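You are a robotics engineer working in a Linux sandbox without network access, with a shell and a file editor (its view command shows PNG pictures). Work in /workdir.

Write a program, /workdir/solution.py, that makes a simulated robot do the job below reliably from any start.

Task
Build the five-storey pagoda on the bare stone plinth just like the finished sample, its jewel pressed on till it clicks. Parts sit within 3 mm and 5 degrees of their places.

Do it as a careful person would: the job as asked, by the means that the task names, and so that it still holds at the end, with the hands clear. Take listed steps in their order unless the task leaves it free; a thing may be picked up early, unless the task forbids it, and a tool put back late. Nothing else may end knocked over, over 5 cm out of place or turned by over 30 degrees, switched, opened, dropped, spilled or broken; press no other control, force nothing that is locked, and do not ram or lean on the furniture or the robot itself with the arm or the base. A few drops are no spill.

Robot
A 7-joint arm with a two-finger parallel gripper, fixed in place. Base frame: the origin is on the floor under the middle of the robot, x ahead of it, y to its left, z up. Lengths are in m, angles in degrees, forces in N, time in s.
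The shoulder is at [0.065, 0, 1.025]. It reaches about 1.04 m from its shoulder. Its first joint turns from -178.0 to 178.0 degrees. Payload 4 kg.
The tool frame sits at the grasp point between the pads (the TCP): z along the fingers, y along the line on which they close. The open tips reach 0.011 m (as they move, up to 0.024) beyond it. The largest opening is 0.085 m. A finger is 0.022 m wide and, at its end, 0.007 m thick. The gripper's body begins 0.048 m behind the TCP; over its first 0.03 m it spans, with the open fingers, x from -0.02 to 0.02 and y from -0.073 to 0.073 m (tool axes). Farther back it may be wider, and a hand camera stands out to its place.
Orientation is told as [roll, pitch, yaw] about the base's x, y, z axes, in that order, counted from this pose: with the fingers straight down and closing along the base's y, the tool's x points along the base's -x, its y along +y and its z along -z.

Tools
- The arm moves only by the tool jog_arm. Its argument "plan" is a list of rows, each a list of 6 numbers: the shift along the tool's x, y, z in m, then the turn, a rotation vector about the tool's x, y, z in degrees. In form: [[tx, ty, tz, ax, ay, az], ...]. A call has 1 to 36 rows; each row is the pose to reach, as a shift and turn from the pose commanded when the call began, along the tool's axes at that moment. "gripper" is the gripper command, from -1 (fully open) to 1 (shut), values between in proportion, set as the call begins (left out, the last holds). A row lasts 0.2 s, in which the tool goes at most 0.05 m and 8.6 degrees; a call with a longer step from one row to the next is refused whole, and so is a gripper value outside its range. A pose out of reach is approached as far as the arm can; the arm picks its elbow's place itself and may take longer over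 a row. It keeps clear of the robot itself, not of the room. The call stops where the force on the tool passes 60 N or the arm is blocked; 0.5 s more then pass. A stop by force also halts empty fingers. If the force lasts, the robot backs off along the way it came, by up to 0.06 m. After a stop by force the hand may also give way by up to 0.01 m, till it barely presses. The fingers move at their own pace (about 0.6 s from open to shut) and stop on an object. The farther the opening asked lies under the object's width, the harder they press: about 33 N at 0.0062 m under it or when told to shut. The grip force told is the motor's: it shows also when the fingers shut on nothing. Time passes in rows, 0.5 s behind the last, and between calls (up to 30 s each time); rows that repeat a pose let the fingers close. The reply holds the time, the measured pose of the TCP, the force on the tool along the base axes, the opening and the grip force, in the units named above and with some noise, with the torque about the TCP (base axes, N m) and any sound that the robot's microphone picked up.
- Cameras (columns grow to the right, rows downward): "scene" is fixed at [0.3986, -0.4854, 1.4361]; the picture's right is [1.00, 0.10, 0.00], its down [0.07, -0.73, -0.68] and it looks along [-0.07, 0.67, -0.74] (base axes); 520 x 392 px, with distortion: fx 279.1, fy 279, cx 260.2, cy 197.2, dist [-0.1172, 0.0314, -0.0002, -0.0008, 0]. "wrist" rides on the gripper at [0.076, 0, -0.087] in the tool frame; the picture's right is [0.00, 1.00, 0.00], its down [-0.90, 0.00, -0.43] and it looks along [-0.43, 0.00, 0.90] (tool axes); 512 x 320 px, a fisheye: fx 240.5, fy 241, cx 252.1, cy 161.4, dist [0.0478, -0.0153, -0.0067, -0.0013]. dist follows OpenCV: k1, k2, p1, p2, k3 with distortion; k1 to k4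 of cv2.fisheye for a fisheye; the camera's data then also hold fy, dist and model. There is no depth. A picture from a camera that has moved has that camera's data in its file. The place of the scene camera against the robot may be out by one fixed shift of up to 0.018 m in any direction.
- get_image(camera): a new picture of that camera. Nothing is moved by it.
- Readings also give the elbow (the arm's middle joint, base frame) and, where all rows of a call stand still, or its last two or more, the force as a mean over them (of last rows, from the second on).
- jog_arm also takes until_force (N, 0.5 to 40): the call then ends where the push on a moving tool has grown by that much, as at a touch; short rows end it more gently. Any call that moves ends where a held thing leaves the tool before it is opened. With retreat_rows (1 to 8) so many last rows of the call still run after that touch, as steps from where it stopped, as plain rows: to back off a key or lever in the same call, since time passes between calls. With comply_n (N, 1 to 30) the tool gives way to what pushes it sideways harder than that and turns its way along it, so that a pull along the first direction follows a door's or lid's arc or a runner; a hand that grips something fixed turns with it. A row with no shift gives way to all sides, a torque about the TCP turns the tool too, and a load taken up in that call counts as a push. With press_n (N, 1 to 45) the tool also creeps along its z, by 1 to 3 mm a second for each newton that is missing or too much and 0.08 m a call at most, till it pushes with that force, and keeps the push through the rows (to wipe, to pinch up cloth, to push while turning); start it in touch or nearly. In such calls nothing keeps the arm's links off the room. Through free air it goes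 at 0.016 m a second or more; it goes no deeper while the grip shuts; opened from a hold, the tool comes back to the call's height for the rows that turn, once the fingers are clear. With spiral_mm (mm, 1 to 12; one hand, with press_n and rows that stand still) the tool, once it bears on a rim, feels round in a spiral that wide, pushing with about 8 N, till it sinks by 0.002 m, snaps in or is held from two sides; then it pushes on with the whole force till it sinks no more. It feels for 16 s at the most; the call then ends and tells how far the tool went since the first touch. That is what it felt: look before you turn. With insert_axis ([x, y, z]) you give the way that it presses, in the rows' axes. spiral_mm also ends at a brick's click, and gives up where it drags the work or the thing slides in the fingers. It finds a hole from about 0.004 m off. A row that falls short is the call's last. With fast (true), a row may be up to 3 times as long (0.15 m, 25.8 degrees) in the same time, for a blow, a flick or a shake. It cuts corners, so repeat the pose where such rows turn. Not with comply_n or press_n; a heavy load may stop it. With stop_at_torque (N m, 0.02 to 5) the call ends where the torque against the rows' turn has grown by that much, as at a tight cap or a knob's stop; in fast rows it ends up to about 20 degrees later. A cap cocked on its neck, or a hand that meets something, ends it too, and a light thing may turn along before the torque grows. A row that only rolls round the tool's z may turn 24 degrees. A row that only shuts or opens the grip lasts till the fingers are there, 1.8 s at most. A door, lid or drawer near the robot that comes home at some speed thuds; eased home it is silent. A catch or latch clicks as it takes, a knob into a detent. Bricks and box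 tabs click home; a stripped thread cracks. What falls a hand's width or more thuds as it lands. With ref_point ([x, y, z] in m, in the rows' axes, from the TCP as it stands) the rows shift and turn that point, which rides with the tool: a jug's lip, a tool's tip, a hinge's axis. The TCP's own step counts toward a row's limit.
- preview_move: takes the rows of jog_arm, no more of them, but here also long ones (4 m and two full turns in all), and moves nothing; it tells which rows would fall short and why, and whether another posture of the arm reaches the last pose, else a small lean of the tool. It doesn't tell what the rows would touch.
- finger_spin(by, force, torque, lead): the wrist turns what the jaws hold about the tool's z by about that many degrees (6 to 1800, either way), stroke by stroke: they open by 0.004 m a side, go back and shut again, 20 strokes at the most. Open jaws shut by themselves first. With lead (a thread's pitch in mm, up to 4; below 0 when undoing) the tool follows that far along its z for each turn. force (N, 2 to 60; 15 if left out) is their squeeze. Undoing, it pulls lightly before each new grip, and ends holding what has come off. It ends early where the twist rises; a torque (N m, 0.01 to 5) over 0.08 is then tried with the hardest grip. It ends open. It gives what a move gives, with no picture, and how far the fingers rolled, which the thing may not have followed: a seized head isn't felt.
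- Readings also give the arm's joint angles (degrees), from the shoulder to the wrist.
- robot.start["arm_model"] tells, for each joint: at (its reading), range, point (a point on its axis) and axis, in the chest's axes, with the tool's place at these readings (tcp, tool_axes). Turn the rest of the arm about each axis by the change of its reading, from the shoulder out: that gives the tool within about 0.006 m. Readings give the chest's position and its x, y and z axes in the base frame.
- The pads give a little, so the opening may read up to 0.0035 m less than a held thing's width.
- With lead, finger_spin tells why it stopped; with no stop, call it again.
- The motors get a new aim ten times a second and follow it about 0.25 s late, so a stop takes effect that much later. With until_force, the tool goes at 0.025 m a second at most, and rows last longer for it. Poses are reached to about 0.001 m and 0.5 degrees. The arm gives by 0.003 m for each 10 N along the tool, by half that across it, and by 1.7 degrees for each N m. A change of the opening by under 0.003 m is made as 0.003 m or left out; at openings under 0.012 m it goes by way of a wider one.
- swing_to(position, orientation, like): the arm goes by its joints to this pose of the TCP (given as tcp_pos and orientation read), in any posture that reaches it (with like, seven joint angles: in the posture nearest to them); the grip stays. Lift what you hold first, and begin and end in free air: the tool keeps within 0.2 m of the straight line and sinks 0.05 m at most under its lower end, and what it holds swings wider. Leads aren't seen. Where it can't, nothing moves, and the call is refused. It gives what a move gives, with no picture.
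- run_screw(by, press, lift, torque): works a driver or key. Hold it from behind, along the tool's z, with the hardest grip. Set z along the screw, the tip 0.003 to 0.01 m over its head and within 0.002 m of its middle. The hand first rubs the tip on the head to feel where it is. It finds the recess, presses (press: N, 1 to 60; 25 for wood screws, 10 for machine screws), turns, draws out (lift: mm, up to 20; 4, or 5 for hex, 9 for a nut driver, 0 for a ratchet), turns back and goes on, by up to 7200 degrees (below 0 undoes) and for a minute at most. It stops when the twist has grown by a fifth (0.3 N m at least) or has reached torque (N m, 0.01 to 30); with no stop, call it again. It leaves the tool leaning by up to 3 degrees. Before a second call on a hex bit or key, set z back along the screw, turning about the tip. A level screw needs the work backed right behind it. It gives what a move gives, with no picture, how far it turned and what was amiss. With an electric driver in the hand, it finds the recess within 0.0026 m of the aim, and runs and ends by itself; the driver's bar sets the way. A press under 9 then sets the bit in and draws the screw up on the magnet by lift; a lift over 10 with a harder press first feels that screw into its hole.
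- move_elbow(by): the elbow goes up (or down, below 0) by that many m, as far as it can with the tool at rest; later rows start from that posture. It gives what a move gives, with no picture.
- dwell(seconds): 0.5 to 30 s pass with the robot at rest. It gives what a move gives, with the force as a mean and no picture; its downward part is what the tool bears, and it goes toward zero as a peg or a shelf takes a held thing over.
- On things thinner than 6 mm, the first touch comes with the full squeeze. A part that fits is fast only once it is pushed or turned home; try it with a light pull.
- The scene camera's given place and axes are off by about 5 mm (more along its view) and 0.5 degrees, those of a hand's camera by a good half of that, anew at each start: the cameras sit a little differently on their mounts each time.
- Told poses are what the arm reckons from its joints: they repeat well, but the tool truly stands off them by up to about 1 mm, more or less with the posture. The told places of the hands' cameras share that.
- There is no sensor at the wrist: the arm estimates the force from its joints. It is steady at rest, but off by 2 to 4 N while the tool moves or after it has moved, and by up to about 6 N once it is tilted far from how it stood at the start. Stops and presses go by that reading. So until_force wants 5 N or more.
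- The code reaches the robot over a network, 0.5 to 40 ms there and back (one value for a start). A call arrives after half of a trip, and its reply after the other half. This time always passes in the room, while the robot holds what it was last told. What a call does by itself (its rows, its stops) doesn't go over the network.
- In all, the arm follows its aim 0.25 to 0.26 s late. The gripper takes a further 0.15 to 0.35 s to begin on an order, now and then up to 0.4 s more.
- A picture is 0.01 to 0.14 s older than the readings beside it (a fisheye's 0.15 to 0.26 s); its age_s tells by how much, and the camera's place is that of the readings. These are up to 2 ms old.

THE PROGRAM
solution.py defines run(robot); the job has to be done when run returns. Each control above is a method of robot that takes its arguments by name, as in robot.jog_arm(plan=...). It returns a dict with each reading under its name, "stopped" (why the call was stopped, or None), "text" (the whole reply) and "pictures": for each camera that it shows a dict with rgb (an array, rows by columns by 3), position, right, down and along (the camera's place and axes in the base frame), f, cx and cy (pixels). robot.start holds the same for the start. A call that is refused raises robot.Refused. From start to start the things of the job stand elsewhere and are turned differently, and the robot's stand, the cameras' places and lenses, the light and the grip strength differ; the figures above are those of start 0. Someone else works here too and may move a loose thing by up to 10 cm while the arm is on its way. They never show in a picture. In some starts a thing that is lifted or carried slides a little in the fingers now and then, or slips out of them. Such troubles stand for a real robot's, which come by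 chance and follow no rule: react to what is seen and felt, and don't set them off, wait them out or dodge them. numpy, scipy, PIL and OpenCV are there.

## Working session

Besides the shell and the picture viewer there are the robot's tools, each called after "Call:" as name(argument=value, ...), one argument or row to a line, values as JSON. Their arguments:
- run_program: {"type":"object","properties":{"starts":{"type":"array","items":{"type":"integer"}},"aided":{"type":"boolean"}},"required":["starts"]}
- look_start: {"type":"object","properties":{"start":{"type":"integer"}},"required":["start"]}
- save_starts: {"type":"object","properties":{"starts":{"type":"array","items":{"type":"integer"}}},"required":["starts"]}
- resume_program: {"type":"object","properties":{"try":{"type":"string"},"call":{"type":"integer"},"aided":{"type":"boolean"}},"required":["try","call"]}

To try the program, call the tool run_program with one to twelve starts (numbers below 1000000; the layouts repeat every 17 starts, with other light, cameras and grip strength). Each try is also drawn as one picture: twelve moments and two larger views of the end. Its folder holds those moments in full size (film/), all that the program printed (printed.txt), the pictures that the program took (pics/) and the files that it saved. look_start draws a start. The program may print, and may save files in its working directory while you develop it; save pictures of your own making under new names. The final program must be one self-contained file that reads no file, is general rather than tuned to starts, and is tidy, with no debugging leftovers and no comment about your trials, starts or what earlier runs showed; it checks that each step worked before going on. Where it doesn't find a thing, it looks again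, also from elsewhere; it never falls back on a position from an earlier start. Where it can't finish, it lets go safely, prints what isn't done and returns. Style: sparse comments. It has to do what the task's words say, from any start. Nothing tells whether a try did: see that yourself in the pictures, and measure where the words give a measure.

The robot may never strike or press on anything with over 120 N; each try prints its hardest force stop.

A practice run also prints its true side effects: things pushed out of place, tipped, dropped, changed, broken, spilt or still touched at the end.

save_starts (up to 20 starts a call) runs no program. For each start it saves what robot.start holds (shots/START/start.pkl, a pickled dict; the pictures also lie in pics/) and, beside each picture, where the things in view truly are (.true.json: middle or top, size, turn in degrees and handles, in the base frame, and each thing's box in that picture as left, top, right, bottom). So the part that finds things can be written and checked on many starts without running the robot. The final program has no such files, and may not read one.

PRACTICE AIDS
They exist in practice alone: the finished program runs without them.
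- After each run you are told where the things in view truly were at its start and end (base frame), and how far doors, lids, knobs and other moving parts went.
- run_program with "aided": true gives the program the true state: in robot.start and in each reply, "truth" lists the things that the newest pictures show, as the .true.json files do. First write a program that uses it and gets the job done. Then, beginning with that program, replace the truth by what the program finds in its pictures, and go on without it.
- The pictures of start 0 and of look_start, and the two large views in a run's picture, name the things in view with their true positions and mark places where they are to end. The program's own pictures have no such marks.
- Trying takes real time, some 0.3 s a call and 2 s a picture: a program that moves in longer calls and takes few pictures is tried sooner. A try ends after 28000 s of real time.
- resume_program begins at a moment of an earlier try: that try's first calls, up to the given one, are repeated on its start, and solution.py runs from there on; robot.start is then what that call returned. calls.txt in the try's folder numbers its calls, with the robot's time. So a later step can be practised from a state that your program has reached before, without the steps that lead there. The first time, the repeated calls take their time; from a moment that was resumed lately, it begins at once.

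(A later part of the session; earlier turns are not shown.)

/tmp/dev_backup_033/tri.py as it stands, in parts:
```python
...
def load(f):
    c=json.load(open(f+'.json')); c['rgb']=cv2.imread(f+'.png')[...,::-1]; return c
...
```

Call:
run_program(
  starts=[2018,2036,2054,2072,2090,2108,2126,2144,2162,2180,2198,2216],
)

```text
start 2018: the program ran to its end; ended at 729 s after 414 calls; force stops 0; side effects: none; picture: runs/035_start2018/film.png
truly, at the start (base frame, m): pagoda plinth middle [0.468, 0.324, 0.746], turned -40.0 degrees; largest storey middle [0.052, 0.622, 0.749], turned 147.0 degrees; largest roof middle [0.294, 0.395, 0.744], turned -132.0 degrees; large storey middle [0.367, 0.241, 0.745], turned -52.0 degrees; large roof middle [0.56, 0.22, 0.744], turned -47.0 degrees; medium storey middle [0.72, 0.112, 0.745], turned 33.0 degrees; medium roof middle [0.178, 0.601, 0.744], turned -50.0 degrees; small storey middle [0.156, 0.417, 0.745], turned -44.0 degrees; small roof middle [0.244, 0.508, 0.744], turned -35.0 degrees; smallest storey middle [0.106, 0.464, 0.745], turned 98.0 degrees; smallest roof middle [0.61, 0.082, 0.744], turned 79.0 degrees; square spire foot middle [0.521, 0.125, 0.741], turned 146.0 degrees; spire mast middle [0.439, 0.097, 0.766], turned -50.0 degrees; lotus collar middle [0.745, 0.017, 0.735], turned -27.0 degrees; nine-ring sleeve middle [0.489, 0.18, 0.742], turned -110.0 degrees; flame ornament middle [0.373, 0.169, 0.738], turned -139.0 degrees
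truly, at the end (base frame, m): pagoda plinth middle [0.468, 0.324, 0.746], turned -40.0 degrees; largest roof middle [0.469, 0.325, 0.796], turned -130.0 degrees; large roof middle [0.469, 0.324, 0.837], turned -40.0 degrees; medium roof middle [0.469, 0.325, 0.878], turned -40.0 degrees; small roof middle [0.468, 0.325, 0.919], turned -40.0 degrees; smallest roof middle [0.468, 0.324, 0.96], turned 140.0 degrees; square spire foot middle [0.468, 0.324, 0.974], turned 140.0 degrees; spire mast middle [0.468, 0.324, 1.014], turned -30.0 degrees; lotus collar middle [0.468, 0.323, 0.996], turned 8.0 degrees; nine-ring sleeve middle [0.467, 0.323, 1.014], turned -105.0 degrees; flame ornament middle [0.467, 0.324, 1.034], turned -130.0 degrees; spire jewel middle [0.468, 0.324, 1.053], turned -17.0 degrees
The pagoda is built and its jewel has clicked home.

start 2036: the program ran to its end; ended at 823 s after 474 calls; force stops 0; side effects: none; picture: runs/035_start2036/film.png
truly, at the start (base frame, m): pagoda plinth middle [0.526, 0.221, 0.746], turned 135.0 degrees; largest storey middle [0.374, 0.356, 0.749], turned -134.0 degrees; largest roof middle [0.472, 0.426, 0.744], turned -39.0 degrees; large storey middle [0.678, 0.046, 0.745], turned -111.0 degrees; large roof middle [0.739, 0.209, 0.744], turned 48.0 degrees; medium storey middle [0.847, -0.118, 0.745], turned 0.0 degrees; medium roof middle [0.285, 0.578, 0.744], turned 137.0 degrees; small storey middle [0.336, 0.487, 0.745], turned 45.0 degrees; small roof middle [0.397, 0.534, 0.744], turned -48.0 degrees; smallest storey middle [0.23, 0.485, 0.745], turned -100.0 degrees; smallest roof middle [0.662, 0.298, 0.744], turned -49.0 degrees; square spire foot middle [0.588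, 0.13, 0.741], turned -112.0 degrees; spire mast middle [0.931, 0.063, 0.766], turned 102.0 degrees; lotus collar middle [0.758, -0.062, 0.735], turned 143.0 degrees; nine-ring sleeve middle [0.763, 0.068, 0.742], turned 9.0 degrees; flame ornament middle [0.585, 0.34, 0.738], turned -161.0 degrees
truly, at the end (base frame, m): pagoda plinth middle [0.526, 0.221, 0.746], turned 135.0 degrees; largest roof middle [0.526, 0.221, 0.796], turned -45.0 degrees; large roof middle [0.526, 0.221, 0.837], turned 45.0 degrees; medium storey middle [0.526, 0.22, 0.855], turned 45.0 degrees; medium roof middle [0.526, 0.22, 0.878], turned 135.0 degrees; small storey middle [0.526, 0.221, 0.895], turned 45.0 degrees; small roof middle [0.526, 0.221, 0.919], turned -135.0 degrees; smallest storey middle [0.527, 0.221, 0.936], turned -135.0 degrees; smallest roof middle [0.526, 0.221, 0.96], turned 45.0 degrees; square spire foot middle [0.526, 0.221, 0.974], turned -45.0 degrees; spire mast middle [0.526, 0.221, 1.014], turned 133.0 degrees; lotus collar middle [0.526, 0.221, 0.996], turned 175.0 degrees; nine-ring sleeve middle [0.526, 0.221, 1.014], turned 38.0 degrees; flame ornament middle [0.525, 0.221, 1.034], turned 133.0 degrees; spire jewel middle [0.526, 0.221, 1.053], turned -130.0 degrees
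Trying again: the large roof slipped out.
Trying again: the small storey is not where it was.
Trying again: the lotus collar slipped out.
The pagoda is built and its jewel has clicked home.

start 2054: the program ran to its end; ended at 850 s after 475 calls; force stops 0; side effects: none; picture: runs/035_start2054/film.png
truly, at the start (base frame, m): pagoda plinth middle [0.529, 0.344, 0.746], turned -51.0 degrees; largest storey middle [0.372, 0.365, 0.749], turned -152.0 degrees; largest roof middle [0.442, 0.463, 0.744], turned -44.0 degrees; large storey middle [0.598, 0.12, 0.745], turned -72.0 degrees; large roof middle [0.646, 0.247, 0.744], turned -111.0 degrees; medium storey middle [0.873, 0.101, 0.745], turned 139.0 degrees; medium roof middle [0.283, 0.653, 0.744], turned 166.0 degrees; small storey middle [0.208, 0.713, 0.745], turned -135.0 degrees; small roof middle [0.37, 0.561, 0.744], turned -43.0 degrees; smallest storey middle [0.262, 0.441, 0.745], turned -63.0 degrees; smallest roof middle [0.839, -0.042, 0.744], turned 58.0 degrees; square spire foot middle [0.489, 0.214, 0.741], turned 98.0 degrees; spire mast middle [0.739, -0.032, 0.766], turned 102.0 degrees; lotus collar middle [0.684, 0.126, 0.735], turned 122.0 degrees; nine-ring sleeve middle [0.729, 0.11, 0.742], turned 173.0 degrees; flame ornament middle [0.22, 0.51, 0.738], turned -10.0 degrees
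truly, at the end (base frame, m): pagoda plinth middle [0.529, 0.344, 0.746], turned -51.0 degrees; largest storey middle [0.529, 0.344, 0.769], turned -141.0 degrees; largest roof middle [0.529, 0.344, 0.796], turned -141.0 degrees; large storey middle [0.529, 0.344, 0.814], turned -51.0 degrees; large roof middle [0.529, 0.344, 0.837], turned -51.0 degrees; medium storey middle [0.529, 0.344, 0.855], turned 39.0 degrees; medium roof middle [0.529, 0.345, 0.878], turned 129.0 degrees; small storey middle [0.529, 0.345, 0.895], turned -141.0 degrees; small roof middle [0.529, 0.345, 0.919], turned -51.0 degrees; smallest storey middle [0.529, 0.344, 0.936], turned -51.0 degrees; smallest roof middle [0.529, 0.344, 0.96], turned 129.0 degrees; square spire foot middle [0.529, 0.344, 0.974], turned 129.0 degrees; spire mast middle [0.529, 0.344, 1.014], turned 141.0 degrees; lotus collar middle [0.528, 0.343, 0.996], turned 145.0 degrees; nine-ring sleeve middle [0.529, 0.344, 1.014], turned -162.0 degrees; flame ornament middle [0.528, 0.343, 1.034], turned -50.0 degrees
Trying again: the medium storey turned in the fingers.
The pagoda is built and its jewel has clicked home.

start 2072: the program ran to its end; ended at 751 s after 420 calls; force stops 0; side effects: none; picture: runs/035_start2072/film.png
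truly, at the start (base frame, m): pagoda plinth middle [0.443, 0.252, 0.746], turned -61.0 degrees; largest storey middle [0.238, 0.285, 0.749], turned 131.0 degrees; largest roof middle [0.336, 0.357, 0.744], turned -44.0 degrees; large storey middle [0.696, -0.194, 0.745], turned 158.0 degrees; large roof middle [0.566, 0.154, 0.744], turned -69.0 degrees; medium storey middle [0.608, -0.034, 0.745], turned 127.0 degrees; medium roof middle [0.11, 0.581, 0.744], turned 65.0 degrees; small storey middle [0.156, 0.368, 0.745], turned 107.0 degrees; small roof middle [0.24, 0.426, 0.744], turned 31.0 degrees; smallest storey middle [0.126, 0.437, 0.745], turned 0.0 degrees; smallest roof middle [0.69, 0.05, 0.744], turned -47.0 degrees; square spire foot middle [0.481, 0.029, 0.741], turned 99.0 degrees; spire mast middle [0.798, -0.072, 0.766], turned 47.0 degrees; lotus collar middle [0.395, 0.103, 0.735], turned -11.0 degrees; nine-ring sleeve middle [0.538, -0.057, 0.742], turned 171.0 degrees; flame ornament middle [0.15, 0.296, 0.738], turned 46.0 degrees
truly, at the end (base frame, m): pagoda plinth middle [0.443, 0.252, 0.746], turned -61.0 degrees; largest roof middle [0.443, 0.251, 0.796], turned -61.0 degrees; large roof middle [0.444, 0.252, 0.837], turned -61.0 degrees; medium roof middle [0.443, 0.251, 0.878], turned 28.0 degrees; small roof middle [0.444, 0.251, 0.919], turned 29.0 degrees; smallest storey middle [0.444, 0.252, 0.936], turned -61.0 degrees; smallest roof middle [0.444, 0.251, 0.96], turned 29.0 degrees; square spire foot middle [0.444, 0.251, 0.974], turned 119.0 degrees; spire mast middle [0.444, 0.251, 1.014], turned 77.0 degrees; lotus collar middle [0.444, 0.25, 0.996], turned 3.0 degrees; nine-ring sleeve middle [0.444, 0.251, 1.014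], turned -161.0 degrees; flame ornament middle [0.444, 0.251, 1.034], turned -60.0 degrees; spire jewel middle [0.444, 0.251, 1.053], turned 95.0 degrees
The pagoda is built and its jewel has clicked home.

start 2090: the program ran to its end; ended at 550 s after 326 calls; force stops 0; side effects: none; picture: runs/035_start2090/film.png
truly, at the start (base frame, m): pagoda plinth middle [0.52, 0.327, 0.746], turned -43.0 degrees; largest storey middle [0.309, 0.347, 0.749], turned -170.0 degrees; largest roof middle [0.422, 0.426, 0.744], turned -42.0 degrees; large storey middle [0.575, 0.127, 0.745], turned 31.0 degrees; large roof middle [0.635, 0.23, 0.744], turned -111.0 degrees; medium storey middle [0.792, 0.052, 0.745], turned 128.0 degrees; medium roof middle [0.149, 0.691, 0.744], turned 134.0 degrees; small storey middle [0.268, 0.452, 0.745], turned 53.0 degrees; small roof middle [0.33, 0.518, 0.744], turned -159.0 degrees; smallest storey middle [0.173, 0.574, 0.745], turned -110.0 degrees; smallest roof middle [0.722, 0.128, 0.744], turned -2.0 degrees; square spire foot middle [0.774, -0.102, 0.741], turned -22.0 degrees; spire mast middle [0.806, -0.029, 0.766], turned -139.0 degrees; lotus collar middle [0.601, 0.029, 0.735], turned -156.0 degrees; nine-ring sleeve middle [0.408, 0.242, 0.742], turned -73.0 degrees; flame ornament middle [0.133, 0.532, 0.738], turned -3.0 degrees
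truly, at the end (base frame, m): pagoda plinth middle [0.52, 0.327, 0.746], turned -43.0 degrees; largest storey middle [0.52, 0.327, 0.769], turned 137.0 degrees; largest roof middle [0.52, 0.327, 0.796], turned -43.0 degrees; large storey middle [0.52, 0.327, 0.814], turned 47.0 degrees; large roof middle [0.52, 0.327, 0.837], turned -43.0 degrees; medium storey middle [0.52, 0.327, 0.855], turned 137.0 degrees; medium roof middle [0.52, 0.327, 0.878], turned 137.0 degrees; small storey middle [0.52, 0.327, 0.896], turned 47.0 degrees; small roof middle [0.52, 0.327, 0.919], turned -133.0 degrees; smallest storey middle [0.519, 0.327, 0.937], turned -133.0 degrees; smallest roof middle [0.519, 0.327, 0.96], turned 47.0 degrees; square spire foot middle [0.877, 0.315, 0.744], turned -36.0 degrees; spire mast middle [0.806, -0.029, 0.766], turned -139.0 degrees; lotus collar middle [0.601, 0.029, 0.735], turned -156.0 degrees; nine-ring sleeve middle [0.408, 0.242, 0.742], turned -73.0 degrees; flame ornament middle [0.133, 0.532, 0.738], turned -3.0 degrees
Trying again: the spire foot slipped out.
Stopped: the spire foot was not found on the table.
Not done: put on the spire foot, put on the mast, put on the lotus collar, put on the nine-ring sleeve, put on the flame ornament, put on the jewel, press the jewel home.

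start 2108: the program ran to its end; ended at 716 s after 412 calls; force stops 0; side effects: none; picture: runs/035_start2108/film.png
truly, at the start (base frame, m): pagoda plinth middle [0.459, 0.412, 0.746], turned -58.0 degrees; largest storey middle [0.474, 0.602, 0.749], turned -63.0 degrees; largest roof middle [0.371, 0.534, 0.744], turned -44.0 degrees; large storey middle [0.594, 0.181, 0.745], turned 46.0 degrees; large roof middle [0.573, 0.311, 0.744], turned -30.0 degrees; medium storey middle [0.834, 0.079, 0.745], turned 104.0 degrees; medium roof middle [0.153, 0.74, 0.744], turned -70.0 degrees; small storey middle [0.264, 0.457, 0.745], turned 116.0 degrees; small roof middle [0.281, 0.649, 0.744], turned -176.0 degrees; smallest storey middle [0.229, 0.57, 0.745], turned -155.0 degrees; smallest roof middle [0.739, 0.192, 0.744], turned -87.0 degrees; square spire foot middle [0.795, 0.017, 0.741], turned 135.0 degrees; spire mast middle [0.696, 0.033, 0.766], turned 162.0 degrees; lotus collar middle [0.635, 0.077, 0.735], turned 115.0 degrees; nine-ring sleeve middle [0.379, 0.325, 0.742], turned -24.0 degrees; flame ornament middle [0.314, 0.398, 0.738], turned 43.0 degrees
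truly, at the end (base frame, m): pagoda plinth middle [0.459, 0.412, 0.746], turned -58.0 degrees; largest roof middle [0.459, 0.412, 0.796], turned -58.0 degrees; large roof middle [0.459, 0.412, 0.837], turned -58.0 degrees; medium roof middle [0.459, 0.412, 0.878], turned -147.0 degrees; small roof middle [0.459, 0.413, 0.919], turned 122.0 degrees; smallest roof middle [0.459, 0.413, 0.96], turned -58.0 degrees; square spire foot middle [0.459, 0.413, 0.974], turned 122.0 degrees; spire mast middle [0.459, 0.413, 1.014], turned -151.0 degrees; lotus collar middle [0.459, 0.414, 0.996], turned 147.0 degrees; nine-ring sleeve middle [0.46, 0.413, 1.014], turned 38.0 degrees; flame ornament middle [0.46, 0.413, 1.034], turned 33.0 degrees; spire jewel middle [0.459, 0.413, 1.053], turned -138.0 degrees
Trying again: the medium storey is not where it was.
The pagoda is built and its jewel has clicked home.

start 2126: the program ran to its end; ended at 751 s after 430 calls; force stops 0; side effects: none; picture: runs/035_start2126/film.png
truly, at the start (base frame, m): pagoda plinth middle [0.507, 0.462, 0.746], turned -46.0 degrees; largest storey middle [0.371, 0.433, 0.749], turned -26.0 degrees; largest roof middle [0.411, 0.559, 0.744], turned -43.0 degrees; large storey middle [0.701, 0.306, 0.745], turned 158.0 degrees; large roof middle [0.794, 0.233, 0.744], turned -38.0 degrees; medium storey middle [0.594, 0.249, 0.745], turned -95.0 degrees; medium roof middle [0.198, 0.716, 0.744], turned -123.0 degrees; small storey middle [0.214, 0.563, 0.745], turned 99.0 degrees; small roof middle [0.28, 0.629, 0.744], turned -56.0 degrees; smallest storey middle [0.141, 0.642, 0.745], turned -17.0 degrees; smallest roof middle [0.887, 0.16, 0.744], turned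 -141.0 degrees; square spire foot middle [0.727, 0.159, 0.741], turned 123.0 degrees; spire mast middle [0.633, 0.332, 0.766], turned 100.0 degrees; lotus collar middle [0.457, 0.372, 0.735], turned 135.0 degrees; nine-ring sleeve middle [0.51, 0.29, 0.742], turned -102.0 degrees; flame ornament middle [0.27, 0.53, 0.738], turned 173.0 degrees
truly, at the end (base frame, m): pagoda plinth middle [0.507, 0.462, 0.746], turned -46.0 degrees; largest storey middle [0.507, 0.462, 0.769], turned -46.0 degrees; largest roof middle [0.507, 0.462, 0.796], turned -46.0 degrees; large storey middle [0.507, 0.462, 0.814], turned -136.0 degrees; large roof middle [0.508, 0.462, 0.837], turned -46.0 degrees; medium storey middle [0.508, 0.462, 0.855], turned -46.0 degrees; medium roof middle [0.507, 0.462, 0.878], turned -136.0 degrees; small storey middle [0.508, 0.462, 0.895], turned 44.0 degrees; small roof middle [0.507, 0.462, 0.919], turned -46.0 degrees; smallest storey middle [0.507, 0.462, 0.936], turned -46.0 degrees; smallest roof middle [0.507, 0.461, 0.96], turned -136.0 degrees; square spire foot middle [0.507, 0.462, 0.974], turned 134.0 degrees; spire mast middle [0.507, 0.462, 1.014], turned 114.0 degrees; lotus collar middle [0.507, 0.462, 0.996], turned 74.0 degrees; nine-ring sleeve middle [0.507, 0.461, 1.014], turned -57.0 degrees; flame ornament middle [0.508, 0.462, 1.034], turned 135.0 degrees
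Trying again: the largest roof has something in the fingers' way.
The pagoda is built and its jewel has clicked home.

start 2144: the program ran to its end; ended at 784 s after 443 calls; force stops 0; side effects: none; picture: runs/035_start2144/film.png
truly, at the start (base frame, m): pagoda plinth middle [0.465, 0.318, 0.746], turned -47.0 degrees; largest storey middle [0.243, 0.365, 0.749], turned -41.0 degrees; largest roof middle [0.382, 0.443, 0.744], turned -33.0 degrees; large storey middle [0.747, -0.071, 0.745], turned -38.0 degrees; large roof middle [0.566, 0.166, 0.744], turned -71.0 degrees; medium storey middle [0.674, -0.108, 0.745], turned -11.0 degrees; medium roof middle [0.145, 0.622, 0.744], turned 118.0 degrees; small storey middle [0.071, 0.508, 0.745], turned 130.0 degrees; small roof middle [0.264, 0.54, 0.744], turned -30.0 degrees; smallest storey middle [0.189, 0.473, 0.745], turned -12.0 degrees; smallest roof middle [0.753, 0.054, 0.744], turned 55.0 degrees; square spire foot middle [0.462, 0.113, 0.741], turned 156.0 degrees; spire mast middle [0.592, -0.036, 0.766], turned -90.0 degrees; lotus collar middle [0.393, 0.231, 0.735], turned -48.0 degrees; nine-ring sleeve middle [0.537, 0.031, 0.742], turned -159.0 degrees; flame ornament middle [0.305, 0.284, 0.738], turned -133.0 degrees
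truly, at the end (base frame, m): pagoda plinth middle [0.465, 0.318, 0.746], turned -48.0 degrees; largest roof middle [0.465, 0.318, 0.796], turned -48.0 degrees; large roof middle [0.465, 0.317, 0.837], turned -48.0 degrees; medium roof middle [0.465, 0.318, 0.878], turned 42.0 degrees; small roof middle [0.465, 0.318, 0.919], turned -138.0 degrees; smallest roof middle [0.465, 0.317, 0.96], turned 132.0 degrees; square spire foot middle [0.464, 0.317, 0.974], turned -138.0 degrees; spire mast middle [0.464, 0.317, 1.014], turned -65.0 degrees; lotus collar middle [0.464, 0.316, 0.996], turned 9.0 degrees; nine-ring sleeve middle [0.464, 0.317, 1.014], turned -117.0 degrees; flame ornament middle [0.464, 0.316, 1.034], turned 132.0 degrees; spire jewel middle [0.464, 0.317, 1.053], turned 117.0 degrees
Trying again: the mast slipped out.
The pagoda is built and its jewel has clicked home.

start 2162: the program ran to its end; ended at 710 s after 411 calls; force stops 0; side effects: none; picture: runs/035_start2162/film.png
truly, at the start (base frame, m): pagoda plinth middle [0.556, -0.044, 0.746], turned -93.0 degrees; largest storey middle [0.481, 0.109, 0.749], turned -106.0 degrees; largest roof middle [0.633, 0.102, 0.744], turned 5.0 degrees; large storey middle [0.446, -0.267, 0.745], turned 175.0 degrees; large roof middle [0.559, -0.186, 0.744], turned -175.0 degrees; medium storey middle [0.496, -0.501, 0.745], turned -96.0 degrees; medium roof middle [0.489, 0.465, 0.744], turned 26.0 degrees; small storey middle [0.409, -0.079, 0.745], turned -19.0 degrees; small roof middle [0.52, 0.253, 0.744], turned -57.0 degrees; smallest storey middle [0.396, 0.439, 0.745], turned 180.0 degrees; smallest roof middle [0.543, -0.326, 0.744], turned -47.0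 degrees; square spire foot middle [0.419, -0.327, 0.741], turned 151.0 degrees; spire mast middle [0.436, -0.206, 0.766], turned -29.0 degrees; lotus collar middle [0.412, -0.147, 0.735], turned 149.0 degrees; nine-ring sleeve middle [0.384, -0.01, 0.742], turned -34.0 degrees; flame ornament middle [0.511, 0.338, 0.738], turned -49.0 degrees
truly, at the end (base frame, m): pagoda plinth middle [0.556, -0.044, 0.746], turned -93.0 degrees; largest storey middle [0.556, -0.044, 0.769], turned -93.0 degrees; largest roof middle [0.556, -0.045, 0.796], turned -3.0 degrees; large storey middle [0.556, -0.045, 0.814], turned -93.0 degrees; large roof middle [0.556, -0.045, 0.837], turned 177.0 degrees; medium storey middle [0.556, -0.045, 0.855], turned -93.0 degrees; medium roof middle [0.556, -0.045, 0.878], turned -3.0 degrees; small storey middle [0.556, -0.045, 0.895], turned -93.0 degrees; small roof middle [0.556, -0.045, 0.919], turned -92.0 degrees; smallest storey middle [0.556, -0.045, 0.936], turned 88.0 degrees; smallest roof middle [0.555, -0.045, 0.96], turned -2.0 degrees; square spire foot middle [0.556, -0.046, 0.974], turned 178.0 degrees; spire mast middle [0.556, -0.046, 1.014], turned 1.0 degrees; lotus collar middle [0.555, -0.046, 0.996], turned 178.0 degrees; nine-ring sleeve middle [0.555, -0.046, 1.014], turned -35.0 degrees; flame ornament middle [0.556, -0.046, 1.034], turned -92.0 degrees
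The pagoda is built and its jewel has clicked home.

start 2180: the program ran to its end; ended at 760 s after 434 calls; force stops 0; side effects: none; picture: runs/035_start2180/film.png
truly, at the start (base frame, m): pagoda plinth middle [0.488, 0.361, 0.746], turned -45.0 degrees; largest storey middle [0.299, 0.385, 0.749], turned 2.0 degrees; largest roof middle [0.364, 0.48, 0.744], turned -40.0 degrees; large storey middle [0.409, 0.251, 0.745], turned 53.0 degrees; large roof middle [0.595, 0.278, 0.744], turned -33.0 degrees; medium storey middle [0.746, 0.091, 0.745], turned -109.0 degrees; medium roof middle [0.098, 0.628, 0.744], turned 84.0 degrees; small storey middle [0.223, 0.474, 0.745], turned 101.0 degrees; small roof middle [0.281, 0.567, 0.744], turned 136.0 degrees; smallest storey middle [0.428, 0.554, 0.745], turned 163.0 degrees; smallest roof middle [0.598, 0.087, 0.744], turned -42.0 degrees; square spire foot middle [0.87, 0.026, 0.741], turned -115.0 degrees; spire mast middle [0.632, 0.152, 0.766], turned -85.0 degrees; lotus collar middle [0.661, 0.219, 0.735], turned 175.0 degrees; nine-ring sleeve middle [0.503, 0.173, 0.742], turned -44.0 degrees; flame ornament middle [0.161, 0.459, 0.738], turned 48.0 degrees
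truly, at the end (base frame, m): pagoda plinth middle [0.488, 0.361, 0.746], turned -45.0 degrees; largest roof middle [0.488, 0.361, 0.796], turned -44.0 degrees; large roof middle [0.488, 0.362, 0.837], turned 45.0 degrees; medium roof middle [0.487, 0.362, 0.878], turned 46.0 degrees; small roof middle [0.487, 0.363, 0.919], turned 45.0 degrees; smallest storey middle [0.487, 0.362, 0.936], turned -135.0 degrees; smallest roof middle [0.487, 0.362, 0.96], turned -45.0 degrees; square spire foot middle [0.487, 0.362, 0.974], turned -44.0 degrees; spire mast middle [0.487, 0.362, 1.014], turned -55.0 degrees; lotus collar middle [0.488, 0.362, 0.996], turned -124.0 degrees; nine-ring sleeve middle [0.487, 0.362, 1.014], turned -13.0 degrees; flame ornament middle [0.487, 0.362, 1.034], turned -45.0 degrees; spire jewel middle [0.487, 0.362, 1.053], turned -125.0 degrees
Trying again: the top of the tower was not seen in its place.
The pagoda is built and its jewel has clicked home.

start 2198: the program ran to its end; ended at 703 s after 405 calls; force stops 0; side effects: none; picture: runs/035_start2198/film.png
truly, at the start (base frame, m): pagoda plinth middle [0.453, 0.396, 0.746], turned -45.0 degrees; largest storey middle [0.197, 0.452, 0.749], turned 166.0 degrees; largest roof middle [0.333, 0.471, 0.744], turned 140.0 degrees; large storey middle [0.497, 0.154, 0.745], turned -61.0 degrees; large roof middle [0.542, 0.256, 0.744], turned 39.0 degrees; medium storey middle [0.636, 0.075, 0.745], turned -140.0 degrees; medium roof middle [0.148, 0.706, 0.744], turned -6.0 degrees; small storey middle [0.193, 0.573, 0.745], turned 81.0 degrees; small roof middle [0.265, 0.631, 0.744], turned 144.0 degrees; smallest storey middle [0.079, 0.613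, 0.745], turned 137.0 degrees; smallest roof middle [0.686, 0.169, 0.744], turned -158.0 degrees; square spire foot middle [0.561, 0.085, 0.741], turned 7.0 degrees; spire mast middle [0.768, 0.123, 0.766], turned -6.0 degrees; lotus collar middle [0.67, 0.012, 0.735], turned 154.0 degrees; nine-ring sleeve middle [0.38, 0.571, 0.742], turned -122.0 degrees; flame ornament middle [0.27, 0.388, 0.738], turned -126.0 degrees
truly, at the end (base frame, m): pagoda plinth middle [0.453, 0.396, 0.746], turned -45.0 degrees; largest roof middle [0.453, 0.396, 0.796], turned 135.0 degrees; large roof middle [0.453, 0.396, 0.837], turned 45.0 degrees; medium roof middle [0.453, 0.396, 0.878], turned -44.0 degrees; small roof middle [0.453, 0.396, 0.919], turned 45.0 degrees; smallest roof middle [0.453, 0.396, 0.96], turned -135.0 degrees; square spire foot middle [0.454, 0.396, 0.974], turned 45.0 degrees; spire mast middle [0.454, 0.395, 1.014], turned 25.0 degrees; lotus collar middle [0.453, 0.395, 0.996], turned -162.0 degrees; nine-ring sleeve middle [0.454, 0.395, 1.014], turned -137.0 degrees; flame ornament middle [0.454, 0.395, 1.034], turned -135.0 degrees; spire jewel middle [0.454, 0.395, 1.053], turned -141.0 degrees
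The pagoda is built and its jewel has clicked home.

start 2216: the program ran to its end; ended at 741 s after 420 calls; force stops 0; side effects: none; picture: runs/035_start2216/film.png
truly, at the start (base frame, m): pagoda plinth middle [0.534, 0.376, 0.746], turned -38.0 degrees; largest storey middle [0.289, 0.446, 0.749], turned 147.0 degrees; largest roof middle [0.422, 0.482, 0.744], turned -36.0 degrees; large storey middle [0.687, 0.058, 0.745], turned 165.0 degrees; large roof middle [0.658, 0.298, 0.744], turned -39.0 degrees; medium storey middle [0.553, 0.223, 0.745], turned 136.0 degrees; medium roof middle [0.117, 0.692, 0.744], turned 5.0 degrees; small storey middle [0.192, 0.517, 0.745], turned 51.0 degrees; small roof middle [0.322, 0.64, 0.744], turned 149.0 degrees; smallest storey middle [0.186, 0.62, 0.745], turned -129.0 degrees; smallest roof middle [0.713, 0.186, 0.744], turned -82.0 degrees; square spire foot middle [0.877, 0.088, 0.741], turned 65.0 degrees; spire mast middle [0.466, 0.255, 0.766], turned 153.0 degrees; lotus collar middle [0.446, 0.312, 0.735], turned -68.0 degrees; nine-ring sleeve middle [0.477, 0.554, 0.742], turned 74.0 degrees; flame ornament middle [0.248, 0.535, 0.738], turned 51.0 degrees
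truly, at the end (base frame, m): pagoda plinth middle [0.534, 0.376, 0.746], turned -38.0 degrees; largest storey middle [0.534, 0.376, 0.769], turned 142.0 degrees; largest roof middle [0.534, 0.376, 0.796], turned -38.0 degrees; large storey middle [0.534, 0.376, 0.814], turned -128.0 degrees; large roof middle [0.534, 0.376, 0.837], turned 52.0 degrees; medium storey middle [0.534, 0.376, 0.855], turned 142.0 degrees; medium roof middle [0.534, 0.376, 0.878], turned -38.0 degrees; small storey middle [0.534, 0.376, 0.895], turned 52.0 degrees; small roof middle [0.534, 0.376, 0.919], turned 142.0 degrees; smallest storey middle [0.534, 0.377, 0.936], turned -128.0 degrees; smallest roof middle [0.534, 0.376, 0.96], turned -38.0 degrees; square spire foot middle [0.534, 0.376, 0.974], turned 142.0 degrees; spire mast middle [0.534, 0.376, 1.014], turned -170.0 degrees; lotus collar middle [0.534, 0.376, 0.996], turned -136.0 degrees; nine-ring sleeve middle [0.534, 0.376, 1.014], turned 95.0 degrees; flame ornament middle [0.534, 0.376, 1.034], turned -37.0 degrees
Trying again: the largest roof is not where it was.
The pagoda is built and its jewel has clicked home.
```

View /workdir/runs/035_start2090/film.png

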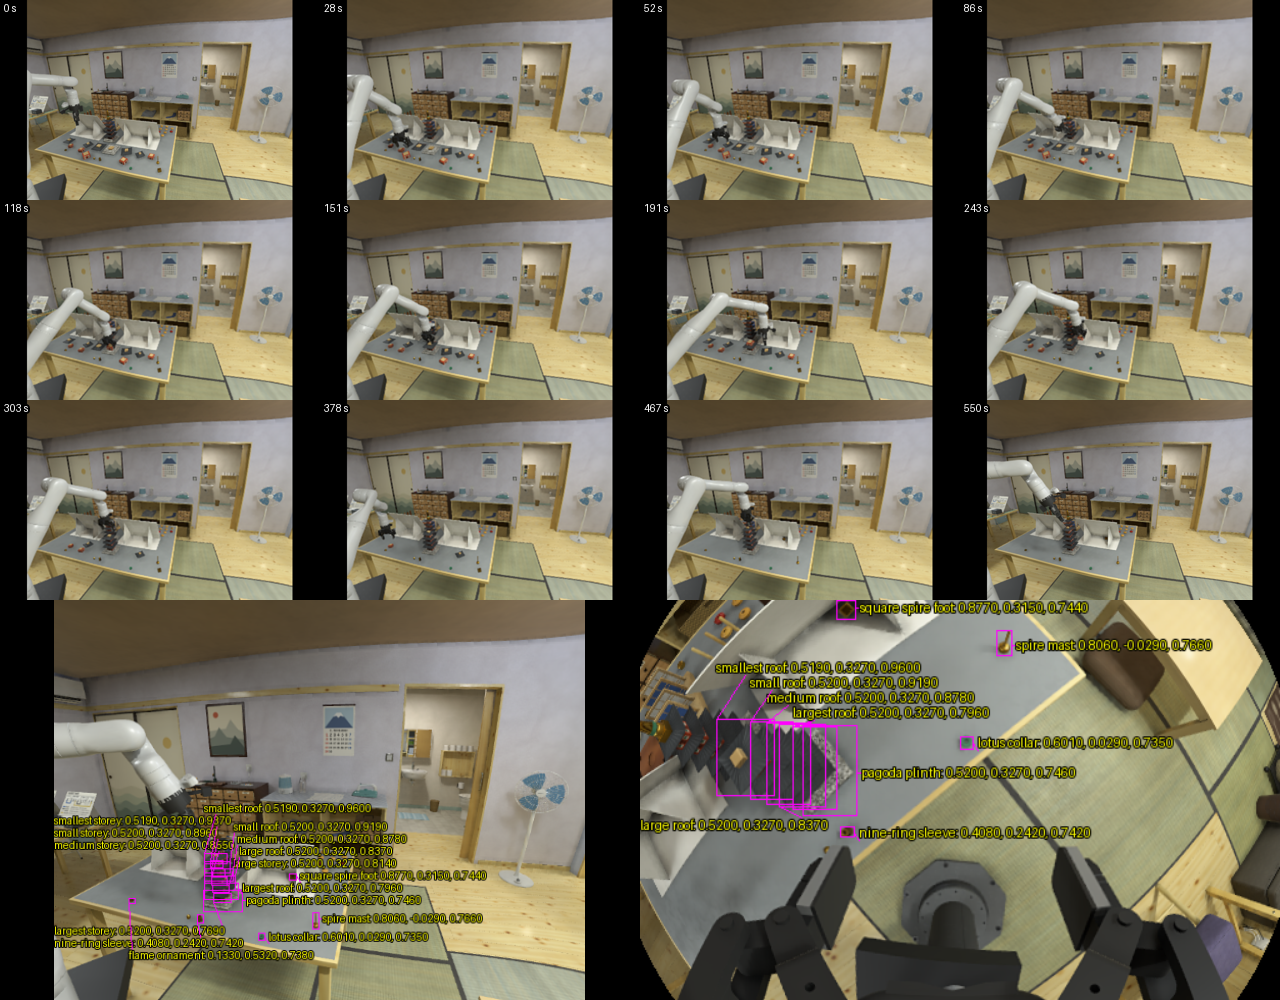

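```bash
cd /workdir; cp solution.py /workdir/dev/final_035.py.txt; ls runs/035_start2090; tail -75 runs/035_start2090/calls.txt | cut -c1-110 | head -32; ls runs/035_start2090/pics | tail -64 | grep png | tr '\n' ' '
```

```text
calls.txt
film
film.png
pics
printed.txt
solution.py
252 422.0 s get_image
253 423.8 s jog_arm
254 427.4 s jog_arm
255 427.4 s get_image
256 429.6 s jog_arm
257 431.3 s jog_arm
258 434.0 s jog_arm
259 435.6 s jog_arm
260 437.5 s jog_arm
261 438.6 s jog_arm
262 440.8 s jog_arm
263 442.9 s jog_arm
264 445.0 s jog_arm
265 445.1 s get_image
266 449.9 s jog_arm
267 449.9 s get_image
268 451.9 s jog_arm
269 453.2 s jog_arm
270 456.1 s jog_arm
271 457.4 s jog_arm
272 457.4 s get_image
273 459.3 s jog_arm
274 459.4 s get_image
275 461.1 s jog_arm
276 465.3 s jog_arm
277 465.3 s get_image
278 466.6 s jog_arm
279 468.4 s jog_arm
280 469.9 s jog_arm
281 472.0 s jog_arm
282 474.8 s jog_arm
283 474.8 s get_image
270_wrist.png 280_wrist.png 282_wrist.png 288_wrist.png 290_wrist.png 293_wrist.png 304_wrist.png 306_wrist.png 311_wrist.png 313_wrist.png 316_wrist.png 323_wrist.png 325_wrist.png 327_wrist.png 329_wrist.png 331_wrist.png 334_wrist.png 336_wrist.png 338_wrist.png 340_wrist.png 342_wrist.png 344_wrist.png 346_wrist.png 348_wrist.png 350_wrist.png 353_wrist.png 355_wrist.png 357_wrist.png 359_wrist.png 361_wrist.png 363_wrist.png 365_wrist.png 
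```

```bash
cd /workdir; python - <<'EOF'
import cv2,numpy as np,json
ids=[306,311,313,316,323,325,327,329,331]
ims=[]
for i in ids:
    im=cv2.imread(f'runs/035_start2090/pics/{i}_wrist.png'); j=json.load(open(f'runs/035_start2090/pics/{i}_wrist.json'))
    cv2.putText(im,'%d %s'%(i,np.round(j['position'],2)),(3,15),0,0.5,(0,0,255)); ims.append(im)
cv2.imwrite('/tmp/m.png',cv2.resize(np.vstack([np.hstack(ims[k:k+3]) for k in (0,3,6)]),None,fx=0.9,fy=0.9,interpolation=cv2.INTER_AREA))
EOF
sed -n 283,292p runs/035_start2090/calls.txt
```

```text
283 474.8 s get_image
284 478.4 s jog_arm
285 478.4 s get_image
286 482.7 s jog_arm
287 482.7 s get_image
288 485.9 s jog_arm
289 485.9 s get_image
290 489.1 s jog_arm
291 489.1 s get_image
292 492.3 s jog_arm
```

View /tmp/m.png

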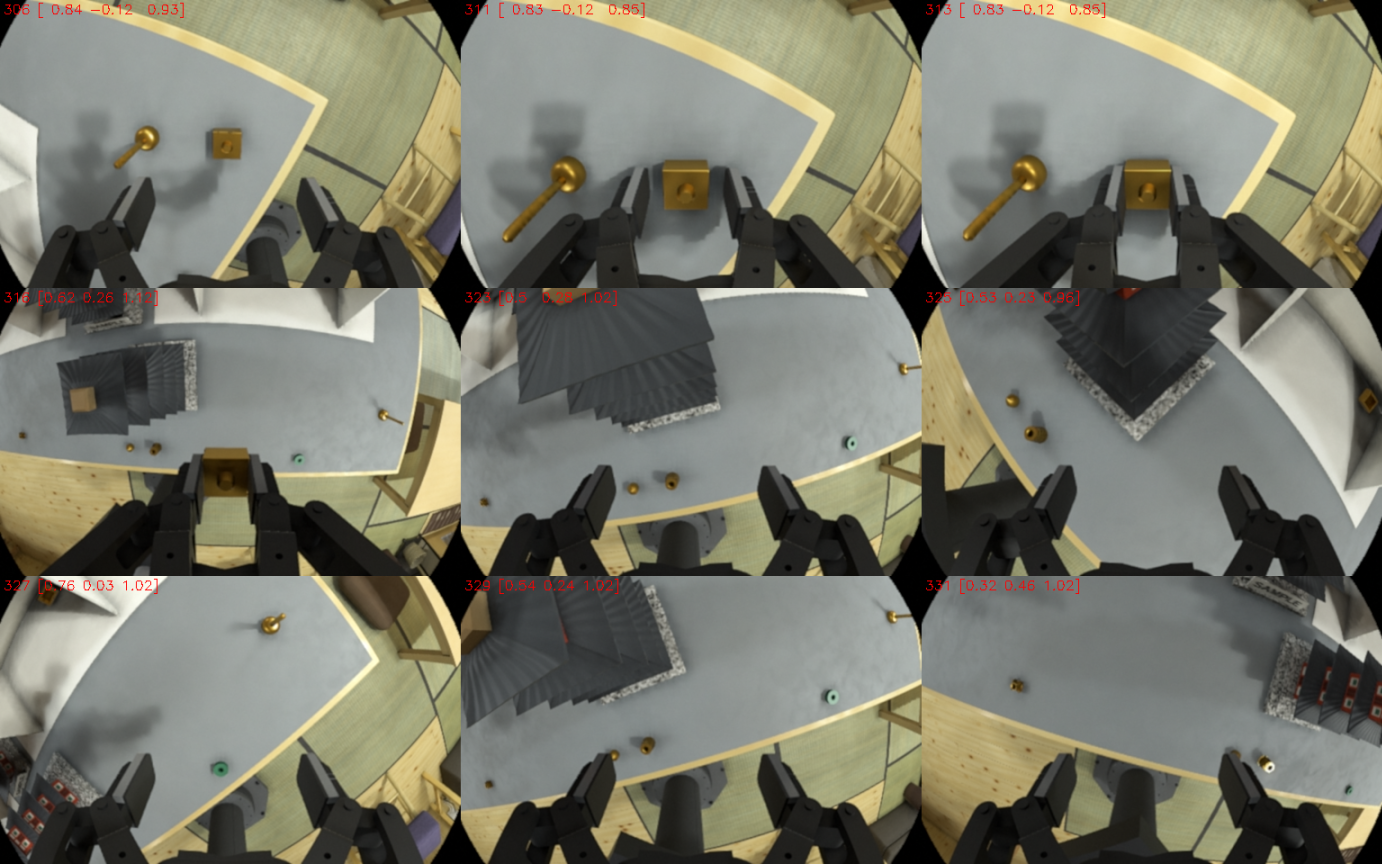

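```bash
cd /workdir; python - <<'EOF'
import cv2,numpy as np,json,glob
P={2054:(0.529,0.344),2126:(0.507,0.462),2162:(0.556,-0.044),2216:(0.534,0.376),2036:(0.526,0.221)}
ims=[]
for s,xy in P.items():
    fs=sorted(glob.glob(f'runs/035_start{s}/pics/*_wrist.png'),key=lambda f:int(f.split('/')[-1].split('_')[0]))[-2:]
    col=[]
    for f in fs:
        im=cv2.imread(f); j=json.load(open(f[:-3]+'json'))
        R=np.array([j[a] for a in('right','down','along')]); 
        def pr(z):
            q=R@(np.array([*xy,z])-j['position']); r=np.hypot(q[0],q[1]); a=np.arctan2(r,q[2]); d=j['dist']
            a=a*(1+d[0]*a*a+d[1]*a**4+d[2]*a**6+d[3]*a**8); return np.array([j['cx']+j['f']*a*q[0]/r,j['cy']+j['fy']*a*q[1]/r])
        c=pr(1.02); u=np.clip(c.astype(int)-60,0,[392,200]); cr=cv2.resize(im[u[1]:u[1]+120,u[0]:u[0]+120],(270,270),interpolation=cv2.INTER_CUBIC)
        p=(pr(1.053)-u+0.5)*2.25; cv2.drawMarker(cr,(int(p[0]),int(p[1])),(255,0,255),cv2.MARKER_CROSS,7)
        cv2.putText(cr,str(s),(3,15),0,0.5,(0,0,255)); col.append(cr)
    ims.append(np.vstack(col))
cv2.imwrite('/tmp/m.png',np.hstack(ims))
EOF
cmp solution.py runs/035_start2216/solution.py && echo "solution.py is the file that ran"; grep -n "open(\|pickle\|DBG\|truth" solution.py
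```

```text
solution.py is the file that ran
```

View /tmp/m.png

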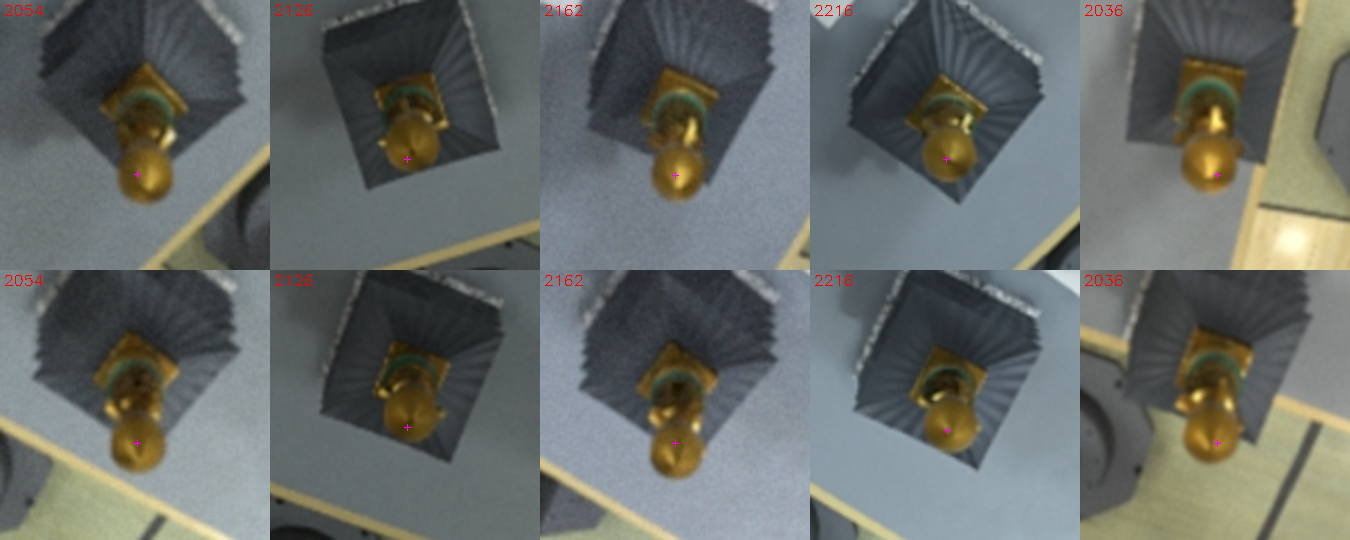

